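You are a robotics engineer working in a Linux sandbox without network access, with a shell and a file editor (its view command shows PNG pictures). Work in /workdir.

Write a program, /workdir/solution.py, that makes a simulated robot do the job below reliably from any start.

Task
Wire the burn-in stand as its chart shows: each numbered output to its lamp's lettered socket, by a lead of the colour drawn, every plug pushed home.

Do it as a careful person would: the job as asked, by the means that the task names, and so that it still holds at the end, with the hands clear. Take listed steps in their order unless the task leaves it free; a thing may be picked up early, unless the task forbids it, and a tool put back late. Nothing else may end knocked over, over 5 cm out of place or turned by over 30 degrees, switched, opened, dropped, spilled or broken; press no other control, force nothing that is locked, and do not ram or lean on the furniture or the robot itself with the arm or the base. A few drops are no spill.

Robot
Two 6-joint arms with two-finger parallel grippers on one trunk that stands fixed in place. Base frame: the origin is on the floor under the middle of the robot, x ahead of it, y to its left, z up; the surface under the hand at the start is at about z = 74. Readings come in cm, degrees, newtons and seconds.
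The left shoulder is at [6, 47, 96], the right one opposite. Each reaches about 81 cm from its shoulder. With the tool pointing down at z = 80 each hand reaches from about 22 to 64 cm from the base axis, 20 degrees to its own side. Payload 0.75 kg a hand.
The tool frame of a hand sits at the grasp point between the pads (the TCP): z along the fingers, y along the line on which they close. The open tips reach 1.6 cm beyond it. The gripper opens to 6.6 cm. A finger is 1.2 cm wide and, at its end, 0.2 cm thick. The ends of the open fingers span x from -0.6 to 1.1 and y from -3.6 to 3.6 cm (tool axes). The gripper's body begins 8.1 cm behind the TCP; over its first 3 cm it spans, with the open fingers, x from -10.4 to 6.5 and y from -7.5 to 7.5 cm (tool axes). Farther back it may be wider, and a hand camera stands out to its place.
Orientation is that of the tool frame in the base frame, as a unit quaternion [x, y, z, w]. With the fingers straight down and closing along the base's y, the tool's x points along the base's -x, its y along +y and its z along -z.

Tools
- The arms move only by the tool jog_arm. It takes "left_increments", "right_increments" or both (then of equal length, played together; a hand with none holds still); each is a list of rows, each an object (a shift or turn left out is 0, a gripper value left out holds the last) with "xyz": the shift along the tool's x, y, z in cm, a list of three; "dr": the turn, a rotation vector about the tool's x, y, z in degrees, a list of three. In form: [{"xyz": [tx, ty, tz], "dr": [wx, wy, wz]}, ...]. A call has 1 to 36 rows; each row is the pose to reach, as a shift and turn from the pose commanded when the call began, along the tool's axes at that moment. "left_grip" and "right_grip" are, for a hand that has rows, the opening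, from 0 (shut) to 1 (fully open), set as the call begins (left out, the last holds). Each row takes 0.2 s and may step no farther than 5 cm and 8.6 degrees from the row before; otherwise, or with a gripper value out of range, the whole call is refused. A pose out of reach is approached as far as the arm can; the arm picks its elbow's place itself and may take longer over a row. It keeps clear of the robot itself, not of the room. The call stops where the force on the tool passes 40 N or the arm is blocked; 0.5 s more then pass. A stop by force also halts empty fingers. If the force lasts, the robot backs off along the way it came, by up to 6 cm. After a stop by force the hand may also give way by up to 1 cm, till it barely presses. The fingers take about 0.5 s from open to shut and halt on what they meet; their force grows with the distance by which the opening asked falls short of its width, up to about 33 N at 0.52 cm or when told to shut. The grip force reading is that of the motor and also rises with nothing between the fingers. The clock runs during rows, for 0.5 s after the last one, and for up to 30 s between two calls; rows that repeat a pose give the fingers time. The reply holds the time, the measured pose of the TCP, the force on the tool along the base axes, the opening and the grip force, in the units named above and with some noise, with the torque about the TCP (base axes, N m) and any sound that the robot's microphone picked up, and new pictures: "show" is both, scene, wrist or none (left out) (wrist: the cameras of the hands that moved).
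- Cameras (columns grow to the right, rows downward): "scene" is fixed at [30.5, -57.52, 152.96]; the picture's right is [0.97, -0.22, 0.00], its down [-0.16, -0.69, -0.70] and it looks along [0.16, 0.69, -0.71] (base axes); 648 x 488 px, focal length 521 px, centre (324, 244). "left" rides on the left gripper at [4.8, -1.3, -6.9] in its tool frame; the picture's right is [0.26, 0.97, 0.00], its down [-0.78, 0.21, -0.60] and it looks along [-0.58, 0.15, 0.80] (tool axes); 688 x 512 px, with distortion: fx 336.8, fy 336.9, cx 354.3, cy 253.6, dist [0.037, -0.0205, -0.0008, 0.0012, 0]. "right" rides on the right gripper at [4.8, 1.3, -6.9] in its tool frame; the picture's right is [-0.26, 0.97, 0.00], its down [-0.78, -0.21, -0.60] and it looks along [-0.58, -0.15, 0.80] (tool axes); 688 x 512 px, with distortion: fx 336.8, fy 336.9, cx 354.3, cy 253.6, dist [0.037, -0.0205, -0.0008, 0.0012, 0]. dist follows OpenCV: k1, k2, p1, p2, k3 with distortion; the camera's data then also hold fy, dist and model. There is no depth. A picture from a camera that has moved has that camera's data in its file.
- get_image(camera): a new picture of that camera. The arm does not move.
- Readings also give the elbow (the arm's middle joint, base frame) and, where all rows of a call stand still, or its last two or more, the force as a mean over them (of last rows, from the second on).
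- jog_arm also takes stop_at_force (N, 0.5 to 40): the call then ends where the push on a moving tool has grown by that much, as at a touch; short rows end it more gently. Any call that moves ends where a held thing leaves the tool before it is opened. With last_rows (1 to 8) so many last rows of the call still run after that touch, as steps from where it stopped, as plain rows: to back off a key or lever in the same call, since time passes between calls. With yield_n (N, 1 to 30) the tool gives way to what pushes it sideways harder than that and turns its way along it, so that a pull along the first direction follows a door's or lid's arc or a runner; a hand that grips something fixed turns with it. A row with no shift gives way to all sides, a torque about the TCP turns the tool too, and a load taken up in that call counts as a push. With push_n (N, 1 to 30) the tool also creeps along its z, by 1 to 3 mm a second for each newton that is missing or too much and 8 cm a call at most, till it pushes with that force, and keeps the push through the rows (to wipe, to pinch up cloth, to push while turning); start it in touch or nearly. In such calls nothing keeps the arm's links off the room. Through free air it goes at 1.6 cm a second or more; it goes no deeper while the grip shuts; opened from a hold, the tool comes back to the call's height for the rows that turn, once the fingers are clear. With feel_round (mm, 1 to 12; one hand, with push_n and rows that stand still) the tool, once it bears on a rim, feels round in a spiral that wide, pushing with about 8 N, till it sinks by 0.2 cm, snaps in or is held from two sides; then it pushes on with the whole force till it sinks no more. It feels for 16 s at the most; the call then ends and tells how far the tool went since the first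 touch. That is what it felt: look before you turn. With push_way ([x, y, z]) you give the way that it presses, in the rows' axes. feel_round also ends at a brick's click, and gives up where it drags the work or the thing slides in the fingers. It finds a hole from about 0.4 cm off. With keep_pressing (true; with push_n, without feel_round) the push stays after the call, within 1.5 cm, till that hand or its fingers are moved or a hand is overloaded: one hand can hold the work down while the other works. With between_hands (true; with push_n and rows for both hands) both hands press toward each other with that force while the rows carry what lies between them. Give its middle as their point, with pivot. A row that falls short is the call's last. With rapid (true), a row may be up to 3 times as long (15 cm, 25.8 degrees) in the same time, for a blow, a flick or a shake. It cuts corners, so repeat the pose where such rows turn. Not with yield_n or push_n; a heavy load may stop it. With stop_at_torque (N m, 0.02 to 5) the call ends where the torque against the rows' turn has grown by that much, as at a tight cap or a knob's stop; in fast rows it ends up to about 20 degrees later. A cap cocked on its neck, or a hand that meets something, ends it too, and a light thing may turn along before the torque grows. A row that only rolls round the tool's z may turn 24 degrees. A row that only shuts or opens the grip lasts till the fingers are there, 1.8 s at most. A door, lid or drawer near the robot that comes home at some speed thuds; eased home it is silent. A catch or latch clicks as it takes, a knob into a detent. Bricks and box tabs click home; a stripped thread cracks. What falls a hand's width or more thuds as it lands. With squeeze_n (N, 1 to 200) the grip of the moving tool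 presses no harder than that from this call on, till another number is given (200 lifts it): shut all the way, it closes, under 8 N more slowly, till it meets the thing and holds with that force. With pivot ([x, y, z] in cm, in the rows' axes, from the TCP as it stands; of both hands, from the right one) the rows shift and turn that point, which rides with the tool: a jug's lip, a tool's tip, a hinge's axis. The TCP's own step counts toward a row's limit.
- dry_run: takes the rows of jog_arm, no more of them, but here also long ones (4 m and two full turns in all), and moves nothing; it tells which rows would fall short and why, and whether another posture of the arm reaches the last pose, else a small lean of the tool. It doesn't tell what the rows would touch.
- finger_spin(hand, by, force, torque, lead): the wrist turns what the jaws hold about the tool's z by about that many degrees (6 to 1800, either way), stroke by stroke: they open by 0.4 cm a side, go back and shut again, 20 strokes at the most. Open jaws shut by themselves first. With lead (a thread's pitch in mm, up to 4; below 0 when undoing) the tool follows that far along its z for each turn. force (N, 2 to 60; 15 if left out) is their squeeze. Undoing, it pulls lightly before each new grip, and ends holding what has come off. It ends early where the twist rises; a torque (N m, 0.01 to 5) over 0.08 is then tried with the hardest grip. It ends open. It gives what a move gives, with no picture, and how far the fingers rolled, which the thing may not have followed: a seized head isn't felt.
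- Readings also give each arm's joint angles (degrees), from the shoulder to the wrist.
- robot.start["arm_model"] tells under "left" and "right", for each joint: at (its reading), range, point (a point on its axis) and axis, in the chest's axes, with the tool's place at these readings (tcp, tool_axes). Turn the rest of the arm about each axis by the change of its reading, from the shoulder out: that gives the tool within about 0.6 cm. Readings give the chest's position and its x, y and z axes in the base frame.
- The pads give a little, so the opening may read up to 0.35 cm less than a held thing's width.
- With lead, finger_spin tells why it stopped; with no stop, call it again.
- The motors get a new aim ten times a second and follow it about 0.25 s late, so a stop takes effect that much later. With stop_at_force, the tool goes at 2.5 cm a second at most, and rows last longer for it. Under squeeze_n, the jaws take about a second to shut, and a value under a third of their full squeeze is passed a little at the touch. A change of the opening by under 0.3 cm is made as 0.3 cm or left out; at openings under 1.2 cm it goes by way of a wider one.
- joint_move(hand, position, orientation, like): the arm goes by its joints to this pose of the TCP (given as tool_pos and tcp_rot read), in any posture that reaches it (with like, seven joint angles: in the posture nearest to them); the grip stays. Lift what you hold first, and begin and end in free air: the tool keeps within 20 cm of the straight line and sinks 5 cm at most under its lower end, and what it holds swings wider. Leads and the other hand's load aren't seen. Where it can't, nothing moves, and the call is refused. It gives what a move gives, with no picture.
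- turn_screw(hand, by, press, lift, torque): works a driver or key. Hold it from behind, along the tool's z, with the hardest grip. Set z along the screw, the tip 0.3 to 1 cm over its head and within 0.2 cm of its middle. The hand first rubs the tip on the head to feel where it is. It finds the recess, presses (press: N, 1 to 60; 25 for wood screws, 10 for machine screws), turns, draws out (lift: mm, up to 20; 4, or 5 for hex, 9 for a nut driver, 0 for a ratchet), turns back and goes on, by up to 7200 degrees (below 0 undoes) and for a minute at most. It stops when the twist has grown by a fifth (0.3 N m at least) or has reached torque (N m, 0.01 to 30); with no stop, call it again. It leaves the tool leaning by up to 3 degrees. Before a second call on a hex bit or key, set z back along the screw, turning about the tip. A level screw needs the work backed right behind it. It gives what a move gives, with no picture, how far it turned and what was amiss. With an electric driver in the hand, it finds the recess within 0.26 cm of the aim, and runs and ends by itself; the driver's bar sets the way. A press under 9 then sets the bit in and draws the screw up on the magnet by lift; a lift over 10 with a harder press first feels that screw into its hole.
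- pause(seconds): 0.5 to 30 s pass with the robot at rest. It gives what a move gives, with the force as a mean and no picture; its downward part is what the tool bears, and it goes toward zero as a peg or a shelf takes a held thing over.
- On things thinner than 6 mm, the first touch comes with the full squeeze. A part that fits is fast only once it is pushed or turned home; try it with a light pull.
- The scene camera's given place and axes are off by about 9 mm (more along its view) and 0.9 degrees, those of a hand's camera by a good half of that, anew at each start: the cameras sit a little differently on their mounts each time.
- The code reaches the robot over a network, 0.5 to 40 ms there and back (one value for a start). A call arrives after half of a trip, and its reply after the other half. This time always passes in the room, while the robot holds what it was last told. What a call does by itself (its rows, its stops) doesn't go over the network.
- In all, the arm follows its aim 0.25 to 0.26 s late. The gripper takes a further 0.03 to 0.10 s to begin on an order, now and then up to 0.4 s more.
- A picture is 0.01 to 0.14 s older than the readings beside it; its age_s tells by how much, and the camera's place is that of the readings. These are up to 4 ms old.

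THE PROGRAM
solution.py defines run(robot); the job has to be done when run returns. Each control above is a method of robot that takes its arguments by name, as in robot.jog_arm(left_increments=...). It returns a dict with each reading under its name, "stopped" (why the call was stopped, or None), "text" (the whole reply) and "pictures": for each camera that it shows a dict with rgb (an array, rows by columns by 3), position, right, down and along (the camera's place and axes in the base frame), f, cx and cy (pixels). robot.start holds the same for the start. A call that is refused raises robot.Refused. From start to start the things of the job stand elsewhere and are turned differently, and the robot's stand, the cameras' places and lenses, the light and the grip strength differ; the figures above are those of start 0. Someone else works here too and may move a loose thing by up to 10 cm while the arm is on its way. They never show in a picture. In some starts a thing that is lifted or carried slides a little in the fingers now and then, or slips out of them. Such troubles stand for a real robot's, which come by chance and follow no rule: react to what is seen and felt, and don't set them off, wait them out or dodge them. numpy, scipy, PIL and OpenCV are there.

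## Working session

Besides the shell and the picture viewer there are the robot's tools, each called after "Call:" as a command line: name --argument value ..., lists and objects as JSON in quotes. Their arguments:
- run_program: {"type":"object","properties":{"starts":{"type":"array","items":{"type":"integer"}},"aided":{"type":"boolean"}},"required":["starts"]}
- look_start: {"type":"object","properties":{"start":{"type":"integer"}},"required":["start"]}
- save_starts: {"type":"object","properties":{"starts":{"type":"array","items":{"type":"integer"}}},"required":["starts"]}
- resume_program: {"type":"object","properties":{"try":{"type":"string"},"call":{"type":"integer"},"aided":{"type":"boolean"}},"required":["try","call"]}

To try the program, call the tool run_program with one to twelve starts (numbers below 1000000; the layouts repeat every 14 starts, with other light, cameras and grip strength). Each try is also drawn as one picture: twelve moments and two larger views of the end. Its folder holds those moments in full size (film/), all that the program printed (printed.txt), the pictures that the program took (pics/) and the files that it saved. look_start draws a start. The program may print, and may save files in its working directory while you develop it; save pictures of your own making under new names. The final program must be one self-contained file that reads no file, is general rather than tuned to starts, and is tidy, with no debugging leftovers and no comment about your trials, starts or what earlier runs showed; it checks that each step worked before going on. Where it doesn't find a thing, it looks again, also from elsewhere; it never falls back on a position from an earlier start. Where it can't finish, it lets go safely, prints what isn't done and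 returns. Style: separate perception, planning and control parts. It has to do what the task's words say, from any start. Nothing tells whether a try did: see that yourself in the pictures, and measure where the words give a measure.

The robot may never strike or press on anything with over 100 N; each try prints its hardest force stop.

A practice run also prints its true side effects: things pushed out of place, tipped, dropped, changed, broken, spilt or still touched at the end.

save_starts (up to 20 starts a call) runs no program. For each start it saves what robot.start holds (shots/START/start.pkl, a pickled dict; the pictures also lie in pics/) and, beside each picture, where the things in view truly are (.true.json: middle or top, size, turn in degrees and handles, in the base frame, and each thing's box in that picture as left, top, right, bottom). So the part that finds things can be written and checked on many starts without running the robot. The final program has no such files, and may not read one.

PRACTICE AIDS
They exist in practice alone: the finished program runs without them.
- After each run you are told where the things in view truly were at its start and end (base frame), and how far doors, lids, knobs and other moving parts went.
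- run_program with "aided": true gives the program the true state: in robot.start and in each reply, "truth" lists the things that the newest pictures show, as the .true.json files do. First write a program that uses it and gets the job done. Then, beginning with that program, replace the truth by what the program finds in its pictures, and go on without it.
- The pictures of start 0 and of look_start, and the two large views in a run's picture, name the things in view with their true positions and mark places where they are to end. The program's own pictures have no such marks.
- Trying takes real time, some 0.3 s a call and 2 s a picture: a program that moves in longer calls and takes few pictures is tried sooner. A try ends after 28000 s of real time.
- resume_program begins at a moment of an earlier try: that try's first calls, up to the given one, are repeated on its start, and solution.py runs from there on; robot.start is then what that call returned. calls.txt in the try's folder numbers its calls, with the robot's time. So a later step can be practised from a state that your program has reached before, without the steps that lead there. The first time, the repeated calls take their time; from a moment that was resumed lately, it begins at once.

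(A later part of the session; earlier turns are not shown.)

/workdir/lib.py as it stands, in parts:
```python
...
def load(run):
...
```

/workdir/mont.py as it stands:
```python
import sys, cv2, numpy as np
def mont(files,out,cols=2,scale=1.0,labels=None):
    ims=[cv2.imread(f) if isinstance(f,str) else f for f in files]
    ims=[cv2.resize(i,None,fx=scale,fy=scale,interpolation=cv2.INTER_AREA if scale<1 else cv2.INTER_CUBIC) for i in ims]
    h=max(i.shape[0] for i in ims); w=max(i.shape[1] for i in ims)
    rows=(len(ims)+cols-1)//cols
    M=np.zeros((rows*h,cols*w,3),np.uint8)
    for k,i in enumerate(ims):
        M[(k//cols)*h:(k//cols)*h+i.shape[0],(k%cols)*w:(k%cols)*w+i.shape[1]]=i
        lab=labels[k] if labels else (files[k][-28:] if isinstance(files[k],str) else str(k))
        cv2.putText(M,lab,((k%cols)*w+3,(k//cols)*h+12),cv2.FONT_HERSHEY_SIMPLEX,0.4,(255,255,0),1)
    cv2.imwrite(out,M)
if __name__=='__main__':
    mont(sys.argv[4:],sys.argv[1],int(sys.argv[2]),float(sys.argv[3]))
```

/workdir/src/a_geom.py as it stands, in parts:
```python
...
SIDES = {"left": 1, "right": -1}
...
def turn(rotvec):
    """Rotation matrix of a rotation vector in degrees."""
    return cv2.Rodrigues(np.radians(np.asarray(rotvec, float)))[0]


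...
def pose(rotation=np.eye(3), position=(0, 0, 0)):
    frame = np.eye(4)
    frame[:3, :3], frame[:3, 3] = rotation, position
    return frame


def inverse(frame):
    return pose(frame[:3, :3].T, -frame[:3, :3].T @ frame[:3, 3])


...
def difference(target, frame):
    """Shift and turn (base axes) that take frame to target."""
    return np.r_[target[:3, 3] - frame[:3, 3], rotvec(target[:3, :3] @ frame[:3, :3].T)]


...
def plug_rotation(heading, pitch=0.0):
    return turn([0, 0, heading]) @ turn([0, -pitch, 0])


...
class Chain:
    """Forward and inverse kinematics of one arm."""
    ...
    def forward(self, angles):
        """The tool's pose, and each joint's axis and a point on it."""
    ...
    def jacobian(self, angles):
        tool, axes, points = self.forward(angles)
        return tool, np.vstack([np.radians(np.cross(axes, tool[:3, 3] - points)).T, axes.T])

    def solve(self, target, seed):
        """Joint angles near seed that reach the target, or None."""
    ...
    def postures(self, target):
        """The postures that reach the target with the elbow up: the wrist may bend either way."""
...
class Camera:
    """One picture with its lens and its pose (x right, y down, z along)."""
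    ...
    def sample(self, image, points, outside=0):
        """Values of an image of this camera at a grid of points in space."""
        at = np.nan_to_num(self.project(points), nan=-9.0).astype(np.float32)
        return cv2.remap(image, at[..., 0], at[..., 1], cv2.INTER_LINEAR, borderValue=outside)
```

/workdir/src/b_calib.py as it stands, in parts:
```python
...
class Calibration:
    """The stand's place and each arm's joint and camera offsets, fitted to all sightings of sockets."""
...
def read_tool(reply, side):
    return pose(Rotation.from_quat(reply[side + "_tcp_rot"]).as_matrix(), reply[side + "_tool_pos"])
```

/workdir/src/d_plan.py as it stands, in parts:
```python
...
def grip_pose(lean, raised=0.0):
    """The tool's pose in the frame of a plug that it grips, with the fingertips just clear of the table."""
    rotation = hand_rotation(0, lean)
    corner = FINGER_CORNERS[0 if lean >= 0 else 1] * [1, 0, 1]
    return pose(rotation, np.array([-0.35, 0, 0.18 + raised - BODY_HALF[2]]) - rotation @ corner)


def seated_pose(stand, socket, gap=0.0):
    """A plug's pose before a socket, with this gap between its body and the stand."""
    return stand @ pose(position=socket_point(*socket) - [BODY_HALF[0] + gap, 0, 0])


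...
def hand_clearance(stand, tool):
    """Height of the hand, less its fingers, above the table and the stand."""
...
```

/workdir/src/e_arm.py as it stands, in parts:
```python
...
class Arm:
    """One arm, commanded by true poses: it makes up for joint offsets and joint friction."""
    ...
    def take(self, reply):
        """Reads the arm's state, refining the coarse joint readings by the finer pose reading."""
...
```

```bash
cd /workdir && cat > tmp/a.py <<'E'
exec(open('lib.py').read())
def leads2(run,side):
    log=pickle.load(open(f'/workdir/runs/{run}/log.pkl','rb'))
    class Rb: start=log[0][2]
    A=Arm(Rb,side,Calibration()); cmd=A.chain.forward(A.read_angles)[0]; out=[]; ok=True
    for i,(n,kw,r) in enumerate(log[1:],1):
        if n=='joint_move' and kw['hand']==side:
            cmd=pose(Rotation.from_quat(kw['orientation']).as_matrix(),kw['position']); ok=True; A.take(r)
        elif side+'_increments' in kw:
            A.take(r); row=kw[side+'_increments'][-1]
            cmd=cmd@pose(turn(row['dr']),row['xyz'])
        else: continue
        if r['stopped']: cmd=A.chain.forward(A.read_angles)[0]; ok=True
        elif 'push_n' in kw: ok=False
        q=A.chain.solve(cmd,A.read_angles)
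        if q is None or not ok: continue
        J=A.chain.jacobian(A.read_angles)[1]
        tau=(np.degrees(J[:3])/100).T@np.array(r.get(side+'_mean force',r[side+'_wrist_force']))+J[3:].T@np.array(r[side+'_wrist_torque'])
        out.append((i,A.read_angles.copy(),q,tau,r))
    return out
if __name__=='__main__':
  for run in ('009_start0','009_start3','009_start6'):
    L=[l for l in leads2(run,'left') if 40<=l[0]<=131 and abs(l[1]-leads2.__dict__.setdefault(run,[x for x in leads2(run,'left') if x[0]==45][0][1])).max()<12] if 0 else None
    A=leads2(run,'left'); q0=[x for x in A if x[0]==45][0][1]
    L=[l for l in A if 40<=l[0]<=131 and abs(l[1]-q0).max()<8]
    d=np.array([l[2]-l[1] for l in L]); t=np.array([l[3] for l in L])
    print(run,len(L),q0)
    for j in range(6):
        p=np.polyfit(d[:,j],t[:,j],1); res=t[:,j]-np.polyval(p,d[:,j])
        print(' j',j+1,'K Nm/deg %.3f'%-p[0],'Nm/rad %.1f'%(-p[0]*57.3),'zero at lead %.2f'%(-p[1]/p[0]),'res %.3f'%res.std(),'range',t[:,j].min().round(2),t[:,j].max().round(2))
E
python3 tmp/a.py; grep -v -E '^(left|right) \[|^calibrated|^chart|^ ' runs/009_start6/notes.txt | cut -c1-170 | sed -n '5,52p'
```

```text
009_start0 90 [ 43.25  34.46 105.5  -66.49  30.1   95.91]
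 j 1 K Nm/deg 1.151 Nm/rad 66.0 zero at lead 0.05 res 0.425 range -0.53 3.89
 j 2 K Nm/deg 0.685 Nm/rad 39.3 zero at lead -0.68 res 0.392 range -1.7 1.52
 j 3 K Nm/deg 2.871 Nm/rad 164.5 zero at lead -0.30 res 0.859 range -1.04 8.7
 j 4 K Nm/deg 0.689 Nm/rad 39.5 zero at lead 0.00 res 0.397 range -0.22 2.3
 j 5 K Nm/deg 1.721 Nm/rad 98.6 zero at lead 0.03 res 0.393 range -0.66 2.25
 j 6 K Nm/deg 0.015 Nm/rad 0.9 zero at lead 0.42 res 0.033 range -0.1 0.09
009_start3 72 [ 49.91  41.7   89.7  -47.78  36.39  90.73]
 j 1 K Nm/deg 0.358 Nm/rad 20.5 zero at lead 0.21 res 0.300 range -0.79 0.94
 j 2 K Nm/deg 0.625 Nm/rad 35.8 zero at lead -0.67 res 0.425 range -0.99 1.6
 j 3 K Nm/deg 1.655 Nm/rad 94.8 zero at lead -0.28 res 0.498 range -1.15 2.75
 j 4 K Nm/deg 0.187 Nm/rad 10.7 zero at lead 0.22 res 0.184 range -0.22 0.63
 j 5 K Nm/deg 0.097 Nm/rad 5.6 zero at lead 0.44 res 0.469 range -0.68 1.75
 j 6 K Nm/deg 0.019 Nm/rad 1.1 zero at lead 0.58 res 0.029 range -0.05 0.07
009_start6 92 [ 48.87  39.25  95.32 -52.69  32.71  92.21]
 j 1 K Nm/deg 1.337 Nm/rad 76.6 zero at lead 0.01 res 0.407 range -0.58 5.67
 j 2 K Nm/deg 0.329 Nm/rad 18.9 zero at lead 0.23 res 0.545 range -1.34 1.61
 j 3 K Nm/deg 2.977 Nm/rad 170.6 zero at lead -0.38 res 0.767 range -1.08 8.25
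 j 4 K Nm/deg 0.933 Nm/rad 53.4 zero at lead -0.08 res 0.334 range -0.26 2.41
 j 5 K Nm/deg 1.648 Nm/rad 94.4 zero at lead 0.00 res 0.450 range -0.63 2.26
 j 6 K Nm/deg 0.054 Nm/rad 3.1 zero at lead 0.43 res 0.032 range -0.04 0.13
wire yellow [35.51 12.2  74.56] -9 -> (0, 1) [50.14 13.92 76.81]
over left 35 0.2 [ 67.99  10.05 118.57 -52.39  42.05  96.15] [ 68.25  10.07 118.69 -52.32  42.35  96.38]
off 0 0 before call 42 plug [-1.26  0.04 -0.05  0.05  0.34  0.26] lead [-0.29 -1.83 -0.71 -0.51 -0.05  0.15] F [-0.1  0.1 -2.8] None
off 0 0 in     call 43 plug [-0.77 -0.    0.01 -0.02 -0.04  0.17] lead [-0.58 -0.45 -1.18 -0.14 -0.44 -0.65] F [-6.04, 4.38, 2.8] None
off 0.1 0 before call 48 plug [-1.27  0.08  0.14 -0.32  0.02  0.66] lead [-0.36 -1.96 -0.74  0.01 -0.05 -0.25] F [-0.4  0.1 -1.2] None
off 0.1 0 in     call 49 plug [-0.81 -0.13  0.15 -0.57  0.24  0.06] lead [-0.63 -0.5  -1.07 -0.58 -0.13 -0.31] F [-4.65, 3.2, 0.68] None
off -0.1 0 before call 54 plug [-1.29 -0.01 -0.19  0.07  0.1  -0.13] lead [ 0.29 -1.95  0.09 -0.48 -0.09 -0.21] F [ 2.6 -1.6 -1.1] None
off -0.1 0 in     call 55 plug [-0.75 -0.01  0.04  0.01  0.12  0.27] lead [-0.44 -0.48 -1.25  0.    0.06 -0.62] F [-4.75, 3.32, 1.36] None
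off 0.2 0 before call 59 plug [-1.27  0.18  0.01 -0.05 -0.08 -0.09] lead [ 0.33 -0.89 -0.73 -0.57 -0.12  0.27] F [-1.5  1.4  0.2] None
off 0.2 0 in     call 60 plug [-0.81 -0.    0.1  -0.24 -0.01  0.17] lead [-0.66 -0.63 -1.   -0.23  0.05 -0.39] F [-3.5, 2.31, 0.25] None
off -0.2 0 before call 65 plug [-1.17 -0.36  0.1  -0.21 -0.33 -0.05] lead [ 0.25 -1.39 -0.4  -0.49 -0.2   0.08] F [ 0.4  0.  -0.7] None
off -0.2 0 in     call 66 plug [-0.84 -0.06 -0.37  0.22  0.35  0.22] lead [-0.5  -0.39 -1.1   0.13  0.08 -0.8 ] F [-3.54, 2.41, 1.05] None
off 0 0.1 before call 71 plug [-1.22  0.12  0.15  0.31 -0.11 -0.01] lead [-0.17 -0.6  -0.85  0.12  0.26 -0.04] F [-2.2  2.1  1.1] None
off 0 0.1 in     call 72 plug [-0.74 -0.07  0.12 -0.19  0.23  0.65] lead [-0.5  -0.5  -0.89 -0.39 -0.45 -0.45] F [-5.66, 4.35, 2.93] None
off 0 -0.1 before call 77 plug [-1.3  -0.11 -0.13 -0.13 -0.17 -0.13] lead [-0.35 -2.16 -0.65 -0.01 -0.07 -0.02] F [-0.8  0.  -1.9] None
off 0 -0.1 in     call 78 plug [-0.8  -0.06  0.12 -0.24  0.33  0.43] lead [-0.58 -0.44 -0.89 -0.39 -0.11 -0.17] F [-3.57, 1.96, 1.09] None
off 0 0.2 before call 83 plug [-1.3  -0.23  0.36 -0.48  0.18 -0.19] lead [-0.26 -0.54 -0.91 -0.26 -0.06  0.19] F [-1.9  1.2  0.7] None
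off 0 0.2 in     call 84 plug [-0.71 -0.03  0.19  0.03  0.1   0.12] lead [-0.51 -0.43 -1.12 -0.31  0.09 -0.07] F [-4.63, 3.36, 2.14] None
off 0 -0.2 before call 89 plug [-1.39 -0.02 -0.22  0.17  0.11  0.08] lead [-0.37 -1.32 -0.93 -0.2  -0.28 -0.14] F [-1.3  1.2 -0.7] None
off 0 -0.2 in     call 90 plug [-0.82 -0.13 -0.59  0.13  0.23 -0.15] lead [-0.73 -0.52 -1.08 -0.01 -0.18 -0.61] F [-4.82, 2.73, 1.29] None
off 0.32 0 before call 95 plug [-1.33  0.31  0.05 -0.21  0.1   0.22] lead [-0.22 -0.58 -0.84  0.31  0.16 -0.72] F [-1.2  1.8  0.2] None
off 0.32 0 in     call 96 plug [-0.76  0.16  0.06 -0.22  0.18 -0.13] lead [-0.49 -0.34 -1.08 -0.04  0.27 -0.65] F [-3.73, 1.59, 1.6] None
off 0 0.32 before call 101 plug [-1.37  0.23  0.17  0.26  0.21 -0.03] lead [-0.15 -0.87 -0.18 -0.54  0.05  0.4 ] F [ 0.8 -0.9  1. ] None
off 0 0.32 in     call 102 plug [-0.82 -0.24  0.6  -0.27  0.03  0.31] lead [-0.76 -0.44 -1.18 -0.42 -0.35 -0.27] F [-6.06, 3.46, 1.35] None
off 0 -0.32 before call 107 plug [-1.22  0.03 -0.25 -0.1  -0.23 -0.07] lead [-0.21 -1.96 -0.07 -0.18 -0.08 -0.04] F [ 2.2 -2.7 -1.7] None
off 0 -0.32 in     call 108 plug [-0.81 -0.09  0.12 -0.18 -0.2   0.58] lead [-0.68 -0.21 -1.35  0.34 -0.39 -1.19] F [-9.28, 6.19, 6.04] None
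mouth call 111 plug [-1.29  0.02  0.03  0.08  0.02 -0.28] lead [-0.21 -1.89 -0.9  -0.21  0.46  0.05] F [-0.8  0.  -1.9] None
push 0.2 call 112 plug [-0.97 -0.01  0.33  0.04 -0.28  0.07] lead [-0.27 -1.68 -0.68 -0.25 -0.02 -0.07] F [-0.59, 0.45, -1.61] None
push 0.4 call 113 plug [-0.81 -0.14  0.53 -0.11 -0.28  0.05] lead [-0.38 -1.46 -0.6  -0.62 -0.13  0.22] F [-1.33, 1.11, -0.99] None
push 0.6 call 114 plug [-0.81 -0.17  0.56 -0.2  -0.18  0.08] lead [-0.55 -1.25 -0.89 -0.68 -0.14  0.04] F [-3.26, 1.59, -0.56] None
push 0.8 call 115 plug [-0.8  -0.19  0.57 -0.19 -0.07  0.06] lead [-0.71 -1.07 -1.14 -0.78 -0.2  -0.02] F [-5.15, 2.59, -0.66] None
push 1.0 call 116 plug [-0.78 -0.24  0.6  -0.28  0.01  0.08] lead [-0.88 -0.88 -1.41 -0.82 -0.2  -0.23] F [-8.01, 4.23, 0.33] None
push 1.2 call 117 plug [-0.78 -0.33  0.63 -0.21  0.13 -0.04] lead [-1.11 -0.75 -1.52 -1.05 -0.34 -0.07] F [-9.81, 5.03, 0.67] None
push 1.4 call 118 plug [-0.76 -0.36  0.63 -0.14  0.23 -0.05] lead [-1.29 -0.62 -1.72 -1.13 -0.47 -0.13] F [-13.72, 6.62, 3.29] None
push 1.6 call 119 plug [-0.76 -0.37  0.63 -0.19  0.32  0.19] lead [-1.49 -0.49 -1.95 -1.18 -0.66 -0.5 ] F [-16.88, 8.36, 5.41] None
push 1.8 call 120 plug [-0.76 -0.67  0.46 -0.08  0.49 -0.16] lead [-1.84 -0.79 -1.66 -1.43 -0.74 -0.24] F [-16.13, 6.87, 4.03] None
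push 2.0 call 121 plug [-0.71 -0.76  0.42 -0.07  0.57 -0.34] lead [-2.01 -0.75 -1.81 -1.42 -0.7  -0.27] F [-17.48, 6.99, 4.41] None
push 2.2 call 122 plug [-0.72 -0.79  0.39 -0.03  0.57 -0.36] lead [-2.22 -0.62 -2.14 -1.14 -0.73 -0.73] F [-18.27, 6.82, 4.64] None
push 2.4 call 123 plug [-0.72 -0.94  0.3  -0.03  0.84 -0.59] lead [-2.42 -0.66 -2.15 -1.52 -0.69 -0.39] F [-20.11, 7.98, 4.77] None
push 2.6 call 124 plug [-0.73 -1.1   0.19 -0.03  1.05 -0.59] lead [-2.68 -0.75 -2.09 -1.83 -0.84 -0.35] F [-21.22, 8.83, 5.05] None
push 2.8 call 125 plug [-0.71 -1.23  0.08  0.05  1.07 -0.82] lead [-2.92 -0.82 -2.23 -1.58 -0.81 -0.62] F [-22.4, 8.65, 5.18] None
push 3.0 call 126 plug [-0.71 -1.28  0.05  0.19  1.18 -1.02] lead [-3.11 -0.7  -2.48 -1.58 -0.85 -0.58] F [-22.15, 9.07, 4.24] None
push 3.2 call 127 plug [-0.69 -1.48 -0.09  0.12  1.34 -1.14] lead [-3.35 -0.88 -2.39 -1.72 -0.82 -0.64] F [-25.36, 9.68, 6.21] None
push 3.4 call 128 plug [-0.7  -1.59 -0.17  0.19  1.57 -1.26] lead [-3.55 -0.89 -2.44 -2.04 -0.92 -0.42] F [-26.66, 10.24, 6.09] None
push 3.6 call 129 plug [-0.69 -1.69 -0.21  0.23  1.69 -1.35] lead [-3.77 -0.84 -2.56 -2.11 -0.99 -0.46] F [-27.89, 10.51, 6.42] None
push 3.8 call 130 plug [-0.69 -1.79 -0.32  0.27  1.87 -1.41] lead [-3.97 -0.9  -2.62 -2.26 -1.06 -0.48] F [-29.45, 11.4, 6.88] None
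after call 131 plug [-0.69 -1.81 -0.34  0.31  1.87 -1.39] lead [-3.99 -0.95 -2.55 -2.27 -1.13 -0.48] F [-29.13, 11.28, 6.5] None
open call 132 plug [ 0.65 -1.79  0.34 -0.39  0.62 -1.45] lead [0. 0. 0. 0. 0. 0.] F [-22.15, 8.0, 5.7] None
```

```bash
cd /workdir && cat >> lib.py <<'E'
def leads2(run,side):
    log=pickle.load(open(f'/workdir/runs/{run}/log.pkl','rb'))
    ch=Chain(log[0][2]['arm_model'][side],pose(np.eye(3),[0,0,96]))
    def rd(r):
        coarse=np.array(r[side+'_joint angles'],float)[ch.used]; tool,J=ch.jacobian(coarse)
        w=np.r_[[100]*3,[20]*3]
        return coarse+np.linalg.lstsq(np.vstack([J*w[:,None],np.eye(6)/0.04]),np.r_[difference(read_tool(r,side),tool)*w,np.zeros(6)],rcond=None)[0]
    cmd=ch.forward(rd(log[0][2]))[0]; out=[]; ok=True
    for i,(n,kw,r) in enumerate(log[1:],1):
        if n=='joint_move' and kw['hand']==side:
            cmd=pose(Rotation.from_quat(kw['orientation']).as_matrix(),kw['position']); ok=True
        elif side+'_increments' in kw:
            row=kw[side+'_increments'][-1]; cmd=cmd@pose(turn(row['dr']),row['xyz'])
        else: continue
        qr=rd(r)
        if r['stopped']: cmd=ch.forward(qr)[0]; ok=True
        elif 'push_n' in kw: ok=False
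        q=ch.solve(cmd,qr)
        if q is None or not ok: continue
        J=ch.jacobian(qr)[1]
        tau=(np.degrees(J[:3])/100).T@np.array(r.get(side+'_mean force',r[side+'_wrist_force']))+J[3:].T@np.array(r[side+'_wrist_torque'])
        out.append((i,qr,q,tau,r))
    return out
def scatter(series,title='',w=440,h=300,lines=False):
    im=np.full((h,w,3),255,np.uint8); X=np.concatenate([s[0] for s in series]); Y=np.concatenate([s[1] for s in series])
    x0,x1,y0,y1=X.min(),X.max()+1e-9,Y.min(),Y.max()+1e-9
    px=lambda x,y:(int(40+(x-x0)/(x1-x0)*(w-55)),int(h-25-(y-y0)/(y1-y0)*(h-45)))
    for lo,hi,ax in((x0,x1,0),(y0,y1,1)):
        st=min([m*10.0**e for e in range(-3,4) for m in(1,2,5) if m*10.0**e>=(hi-lo)/8])
        for v in np.arange(np.ceil(lo/st),np.floor(hi/st)+1)*st:
            a,b=(px(v,y0),px(v,y1)) if ax==0 else (px(x0,v),px(x1,v))
            cv2.line(im,a,b,(150,150,150) if abs(v)<1e-9 else (225,225,225)); cv2.putText(im,'%g'%round(v,4),(a[0]-10,h-8) if ax==0 else (2,a[1]+4),0,0.35,(0,0,0))
    cols=[(255,0,0),(0,0,255),(0,150,0),(200,0,200),(0,160,200),(120,120,0),(0,0,0),(130,130,130)]
    for k,(xs,ys) in enumerate(series):
        for x,y in zip(xs,ys): cv2.circle(im,px(x,y),2,cols[k%8],-1)
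        if lines: cv2.polylines(im,[np.array([px(x,y) for x,y in zip(xs,ys)])],False,cols[k%8],1)
    cv2.putText(im,title,(45,12),0,0.45,(0,0,0)); return im
E
cat > tmp/a.py <<'E'
exec(open('lib.py').read())
D=[]
for run in ('009_start0','009_start3','009_start6'):
    A=leads2(run,'left')
    L=[l for l in A if 40<=l[0]<=126]
    D.append((np.array([l[2]-l[1] for l in L]),np.array([l[3] for l in L])))
mont([scatter([(d[:,j],t[:,j]) for d,t in D],f'j{j+1} tau vs lead') for j in range(6)],'tmp/m.png',3,1.0,None)
E
python3 tmp/a.py
```

```text
(no output)
```

View /workdir/tmp/m.png

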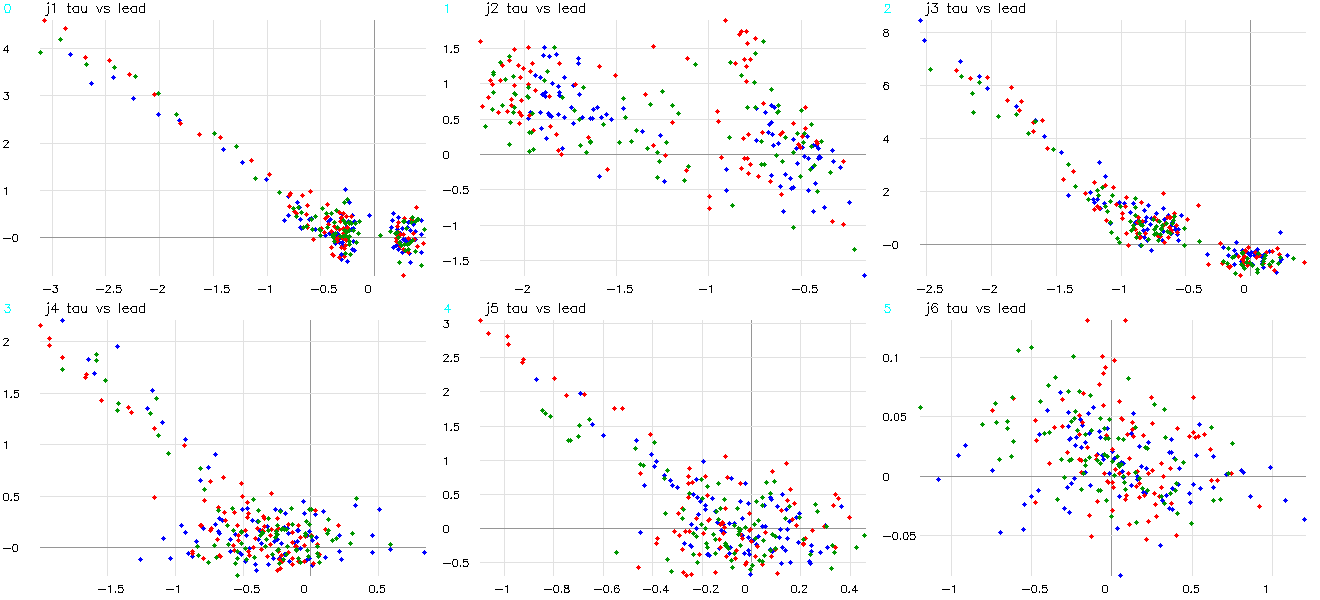

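```bash
cd /workdir && cat > tmp/a.py <<'E'
exec(open('lib.py').read())
import os
ims=[]
for run in ('009_start0','009_start3'):
    fs=sorted(glob.glob(f'runs/{run}/pics/*_scene.png'),key=lambda f:int(f.split('/')[-1].split('_')[0]))[1:]
    ims+=[np.clip(cv2.imread(f)[20:300,120:400]*1.5,0,255).astype(np.uint8) for f in [fs[i] for i in (1,2,3,4,6)]]
mont(ims,'tmp/m.png',5,1.1,None)
rows=[]
for run in ['008_start0','008_start2','008_start3','008_start6','009_start0','009_start3','009_start6']:
  log=pickle.load(open(f'/workdir/runs/{run}/log.pkl','rb'))
  for side in SIDES:
    ch=Chain(log[0][2]['arm_model'][side],pose(np.eye(3),[0,0,96]))
    A=leads2(run,side)
    for a,b in zip(A,A[1:]):
        i,qr,q,tau,r=b
        kw=log[i][1]
        if side+'_increments' not in kw or r['stopped'] or np.abs(q-qr).max()>3 or np.linalg.norm(r[side+'_wrist_force'])>5: continue
        R=kw[side+'_increments']
        if len(R)<4: continue
        Tl=ch.forward(q)[0]; T0=Tl@inverse(pose(turn(R[-1]['dr']),R[-1]['xyz'])); Tp=T0@pose(turn(R[-4]['dr']),R[-4]['xyz'])
        qp=ch.solve(Tp,q)
        if qp is None: continue
        tool,axes,pts=ch.forward(qr)
        way=np.where((np.abs(q-qp)>0.1)&((qr-a[1])*np.sign(q-qp)>1.0),np.sign(q-qp),0)
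        arm=lambda j,p:np.cross(p-pts[j],[0,0,-1])@axes[j]
        com=(pts[4]+tool[:3,3])/2
        g=[0,arm(1,pts[2])+arm(1,com),arm(2,com),arm(3,com),arm(4,com),np.cross(tool[:3,0],[0,0,-1])@axes[5]]
        rows.append((run,side,way,q-qr,np.array(g),qr))
pickle.dump(rows,open('tmp/rows.pkl','wb'))
ims=[]
for j in range(6):
    S=[]
    for w in (1,-1):
      for side in SIDES:
        R=[r for r in rows if r[2][j]==w and r[1]==side]
        S.append((np.array([r[4][j] if j else r[4][1] for r in R]),np.array([r[3][j] for r in R])))
    ims.append(scatter(S,f'j{j+1} lead vs gravity arm'))
mont(ims,'tmp/m2.png',3,1.0,None)
E
python3 tmp/a.py
```

```text
(no output)
```

View /workdir/tmp/m.png

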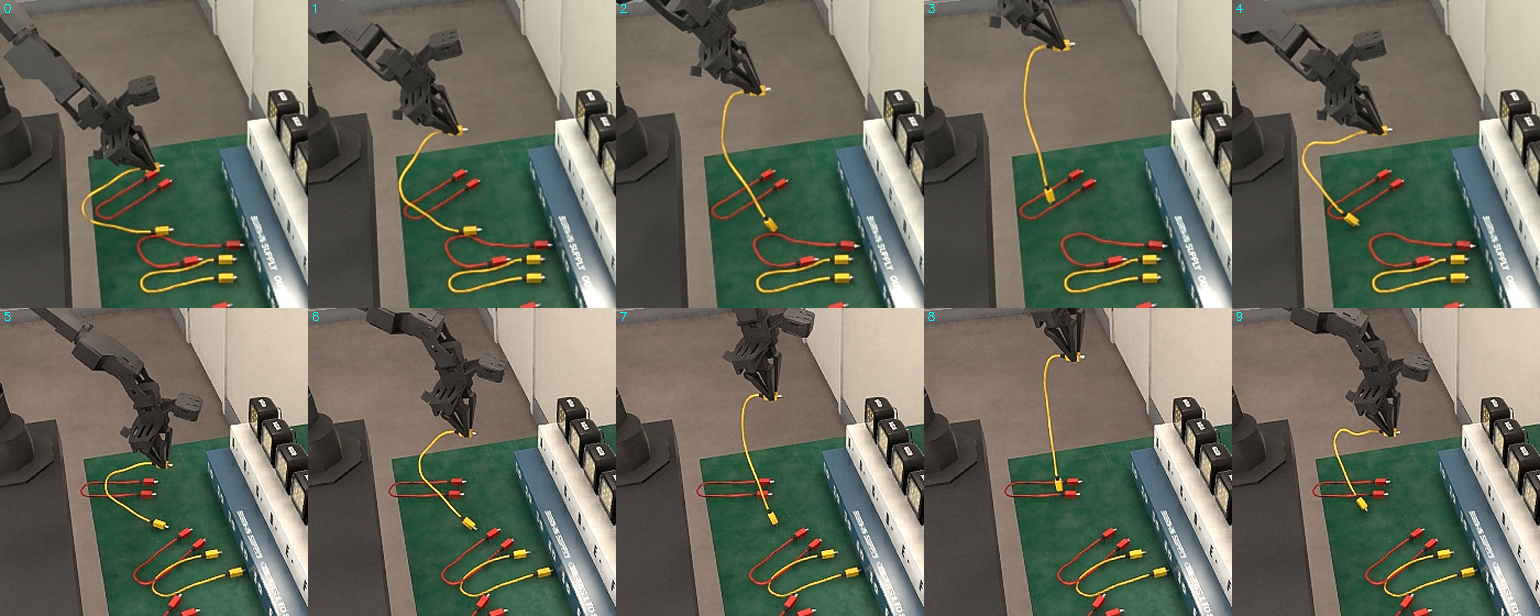

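View /workdir/tmp/m2.png

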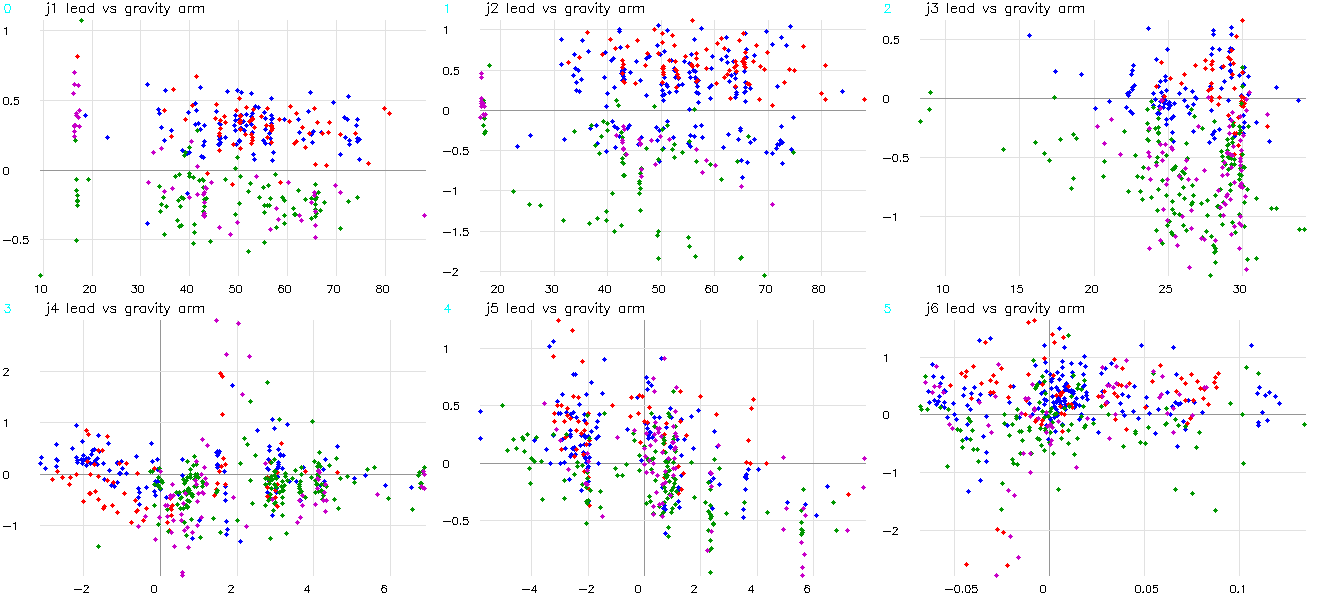

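```bash
cd /workdir
cat > tmp/a.py <<'E'
exec(open('lib.py').read())
log=pickle.load(open('runs/009_start0/log.pkl','rb'))
class Rb: start=log[0][2]
A=Arm(Rb,'left',Calibration()); print(A.chain.limits.T)
for row in (0,1):
  print('row',row)
  for y in (42,38,34,29,20,11,2,-3,-7,-12):
    out=[]
    for lean in (10,15,20,25,30,35,40,45,50):
        stand=pose(position=[51,y-31.5,77]); 
        r=[]
        for gap in (3.5,-0.3):
            t=seated_pose(stand,(row,0),gap)@grip_pose(lean)
            P=[p for p in A.postures(t) if p[4]>0]
            r.append((P[0],hand_clearance(stand,t)) if P else None)
        out.append('      -        ' if None in r else '%4d %3d %3d%s'%(r[1][0][3],min(r[0][0][4],r[1][0][4]),r[1][0][2],'  ' if min(r[0][1],r[1][1])>1 else '! '))
    print('%3d'%y,'|'.join(out))
print('picks: j4,j5,j6 for lean 35/25, plug at x=40')
for x in (30,42):
 for y in (45,35,20,5,-10):
  out=[]
  for h in (-180,-135,-90,-45,0,45,90,135):
    t=pose(plug_rotation(h),[x,y,74.65])@grip_pose(32)
    P=[p for p in A.postures(t) if p[4]>0]
    out.append('%4d %3d %4d'%tuple(P[0][3:]) if P else '      -      ')
  print(x,'%3d'%y,'|'.join(out))
E
python3 tmp/a.py
```

```text
[[-175. -104.    2. -175. -105. -175.]
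 [ 175.   70.  178.  175.  126.  175.]]
row 0
 42   -2  30 105! |  -4  23 110  |  -7  15 114  | -16   8 118  | -53   4 122  |-136   7 126  |      -        |      -        |      -        
 38   -3  31 103! |  -6  24 108  | -12  17 112  | -25  10 117  | -57   8 121  |-111   9 124  |-138  15 127  |-149  24 130  |      -        
 34   -4  33 101! |  -9  26 105  | -16  19 110  | -29  14 114  | -56  11 118  | -94  12 121  |-121  17 124  |-135  24 127  |-142  32 129  
 29   -6  36  96! | -11  29 100  | -19  23 105  | -31  19 109  | -51  16 113  | -78  16 116  |-102  19 119  |-118  25 122  |-127  31 124  
 20   -7  43  83! | -12  37  88  | -20  32  92  | -30  28  96  | -43  25 100  | -59  25 103  | -76  25 106  | -91  28 109  |-102  33 111  
 11   -7  53  63! | -12  48  68  | -19  43  73  | -26  39  78  | -36  36  82  | -47  35  85  | -59  34  88  | -71  35  91  | -81  37  93  
  2       -        |      -        | -17  57  42  | -23  53  49  | -30  49  55  | -38  47  59  | -46  46  63  | -56  45  66  | -65  45  68  
 -3       -        |      -        |      -        |      -        |      -        |      -        |      -        |      -        |      -        
 -7       -        |      -        |      -        |      -        |      -        |      -        |      -        |      -        |      -        
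-12       -        |      -        |      -        |      -        |      -        |      -        |      -        |      -        |      -        
row 1
 42   -1  46  87  |  -2  38  92  |  -3  31  98  |  -6  23 103  | -10  15 107  | -21   8 112  | -62   5 115  |-135   8 119  |-155  16 122  
 38   -2  47  85  |  -4  39  91  |  -6  32  96  | -10  25 101  | -17  17 105  | -32  11 110  | -66   9 114  |-113  11 117  |-138  17 120  
 34   -3  48  82  |  -5  41  88  |  -9  34  93  | -14  27  98  | -22  20 103  | -37  15 107  | -64  13 111  | -98  14 114  |-122  19 117  
 29   -4  51  77  |  -7  44  83  | -11  37  88  | -17  30  93  | -26  25  98  | -39  20 102  | -60  19 106  | -85  18 109  |-106  22 112  
 20   -5  58  62  |  -9  51  69  | -13  45  75  | -19  39  80  | -27  34  85  | -38  30  89  | -52  28  93  | -68  27  97  | -84  28 100  
 11   -6  69  32  |  -9  62  44  | -14  55  52  | -19  50  59  | -26  45  65  | -34  41  70  | -44  38  75  | -55  37  79  | -67  37  82  
  2       -        |      -        |      -        |      -        |      -        | -30  55  36  | -37  52  44  | -45  49  50  | -54  48  54  
 -3       -        |      -        |      -        |      -        |      -        |      -        |      -        |      -        |      -        
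 -7       -        |      -        |      -        |      -        |      -        |      -        |      -        |      -        |      -        
-12       -        |      -        |      -        |      -        |      -        |      -        |      -        |      -        |      -        
picks: j4,j5,j6 for lean 35/25, plug at x=40
30  45       -      |  21  55 -162|  49  40 -154|      -      |      -      | -91  30  165| -41  44  155| -17  57  165
30  35       -      |  32  51 -153|  69  34 -152|      -      |      -      | -60  37  150| -28  54  155|      -      
30  20   20  70 -153|  42  49 -136|  84  26 -136|      -      | -75  29  134| -38  53  138| -17  72  157|      -      
30   5   24  83 -137|  41  53 -115|  65  20  -96| -73  10   89| -48  42  109| -29  74  129|      -      |      -      
30 -10       -      |      -      |  29  29  -50| -29  29   48|      -      |      -      |      -      |      -      
42  45       -      |  20  70 -154|  42  49 -136|  84  26 -136|      -      | -76  29  134| -38  53  138| -17  72  157
42  35       -      |  26  66 -145|  51  42 -130| 105  19 -139|-124  16  147| -57  38  129| -30  62  141| -10  79  164
42  20   15  88 -154|  32  65 -130|  56  35 -113| 117   6 -126| -69  24  109| -40  54  122| -21  81  144|      -      
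42   5       -      |  33  71 -110|  45  34  -84| -14  11   19| -43  41   90|      -      |      -      |      -      
42 -10       -      |      -      |      -      | -13  36   23|      -      |      -      |      -      |      -      
```

```bash
cd /workdir && ls shots | tr '\n' ' '; cat > tmp/a.py <<'E'
exec(open('lib.py').read())
ims=[]
for s in range(14):
    st=pickle.load(open(f'shots/{s}/start.pkl','rb'))
    xs=np.arange(56,16,-1/6); ys=np.arange(55,-62,-1/6)
    G=np.zeros((len(xs),len(ys),3)); G[...,0]=xs[:,None]; G[...,1]=ys[None]; G[...,2]=74.4
    c=Camera(st['pictures']['scene']); im=c.sample(c.rgb,G).astype(np.float32)
    dark=cv2.morphologyEx(((np.abs(im[...,0]-im[...,1])<8)&(im.sum(2)<260)).astype(np.uint8),cv2.MORPH_OPEN,np.ones((5,5)))>0
    for k in ('right','left'):
        c=Camera(st['pictures'][k]); w=c.sample(c.rgb,G).astype(np.float32)
        use=dark&(w.sum(2)>0)&((np.abs(w[...,0]-w[...,1])>8)); im[use]=w[use]; dark&=~use
    ims.append(np.clip(im[...,::-1]*1.4,0,255).astype(np.uint8))
mont(ims,'tmp/m.png',2,1.0,None)
E
python3 tmp/a.py
```

```text
0 1 10 11 12 13 2 3 4 5 6 7 8 9 
```

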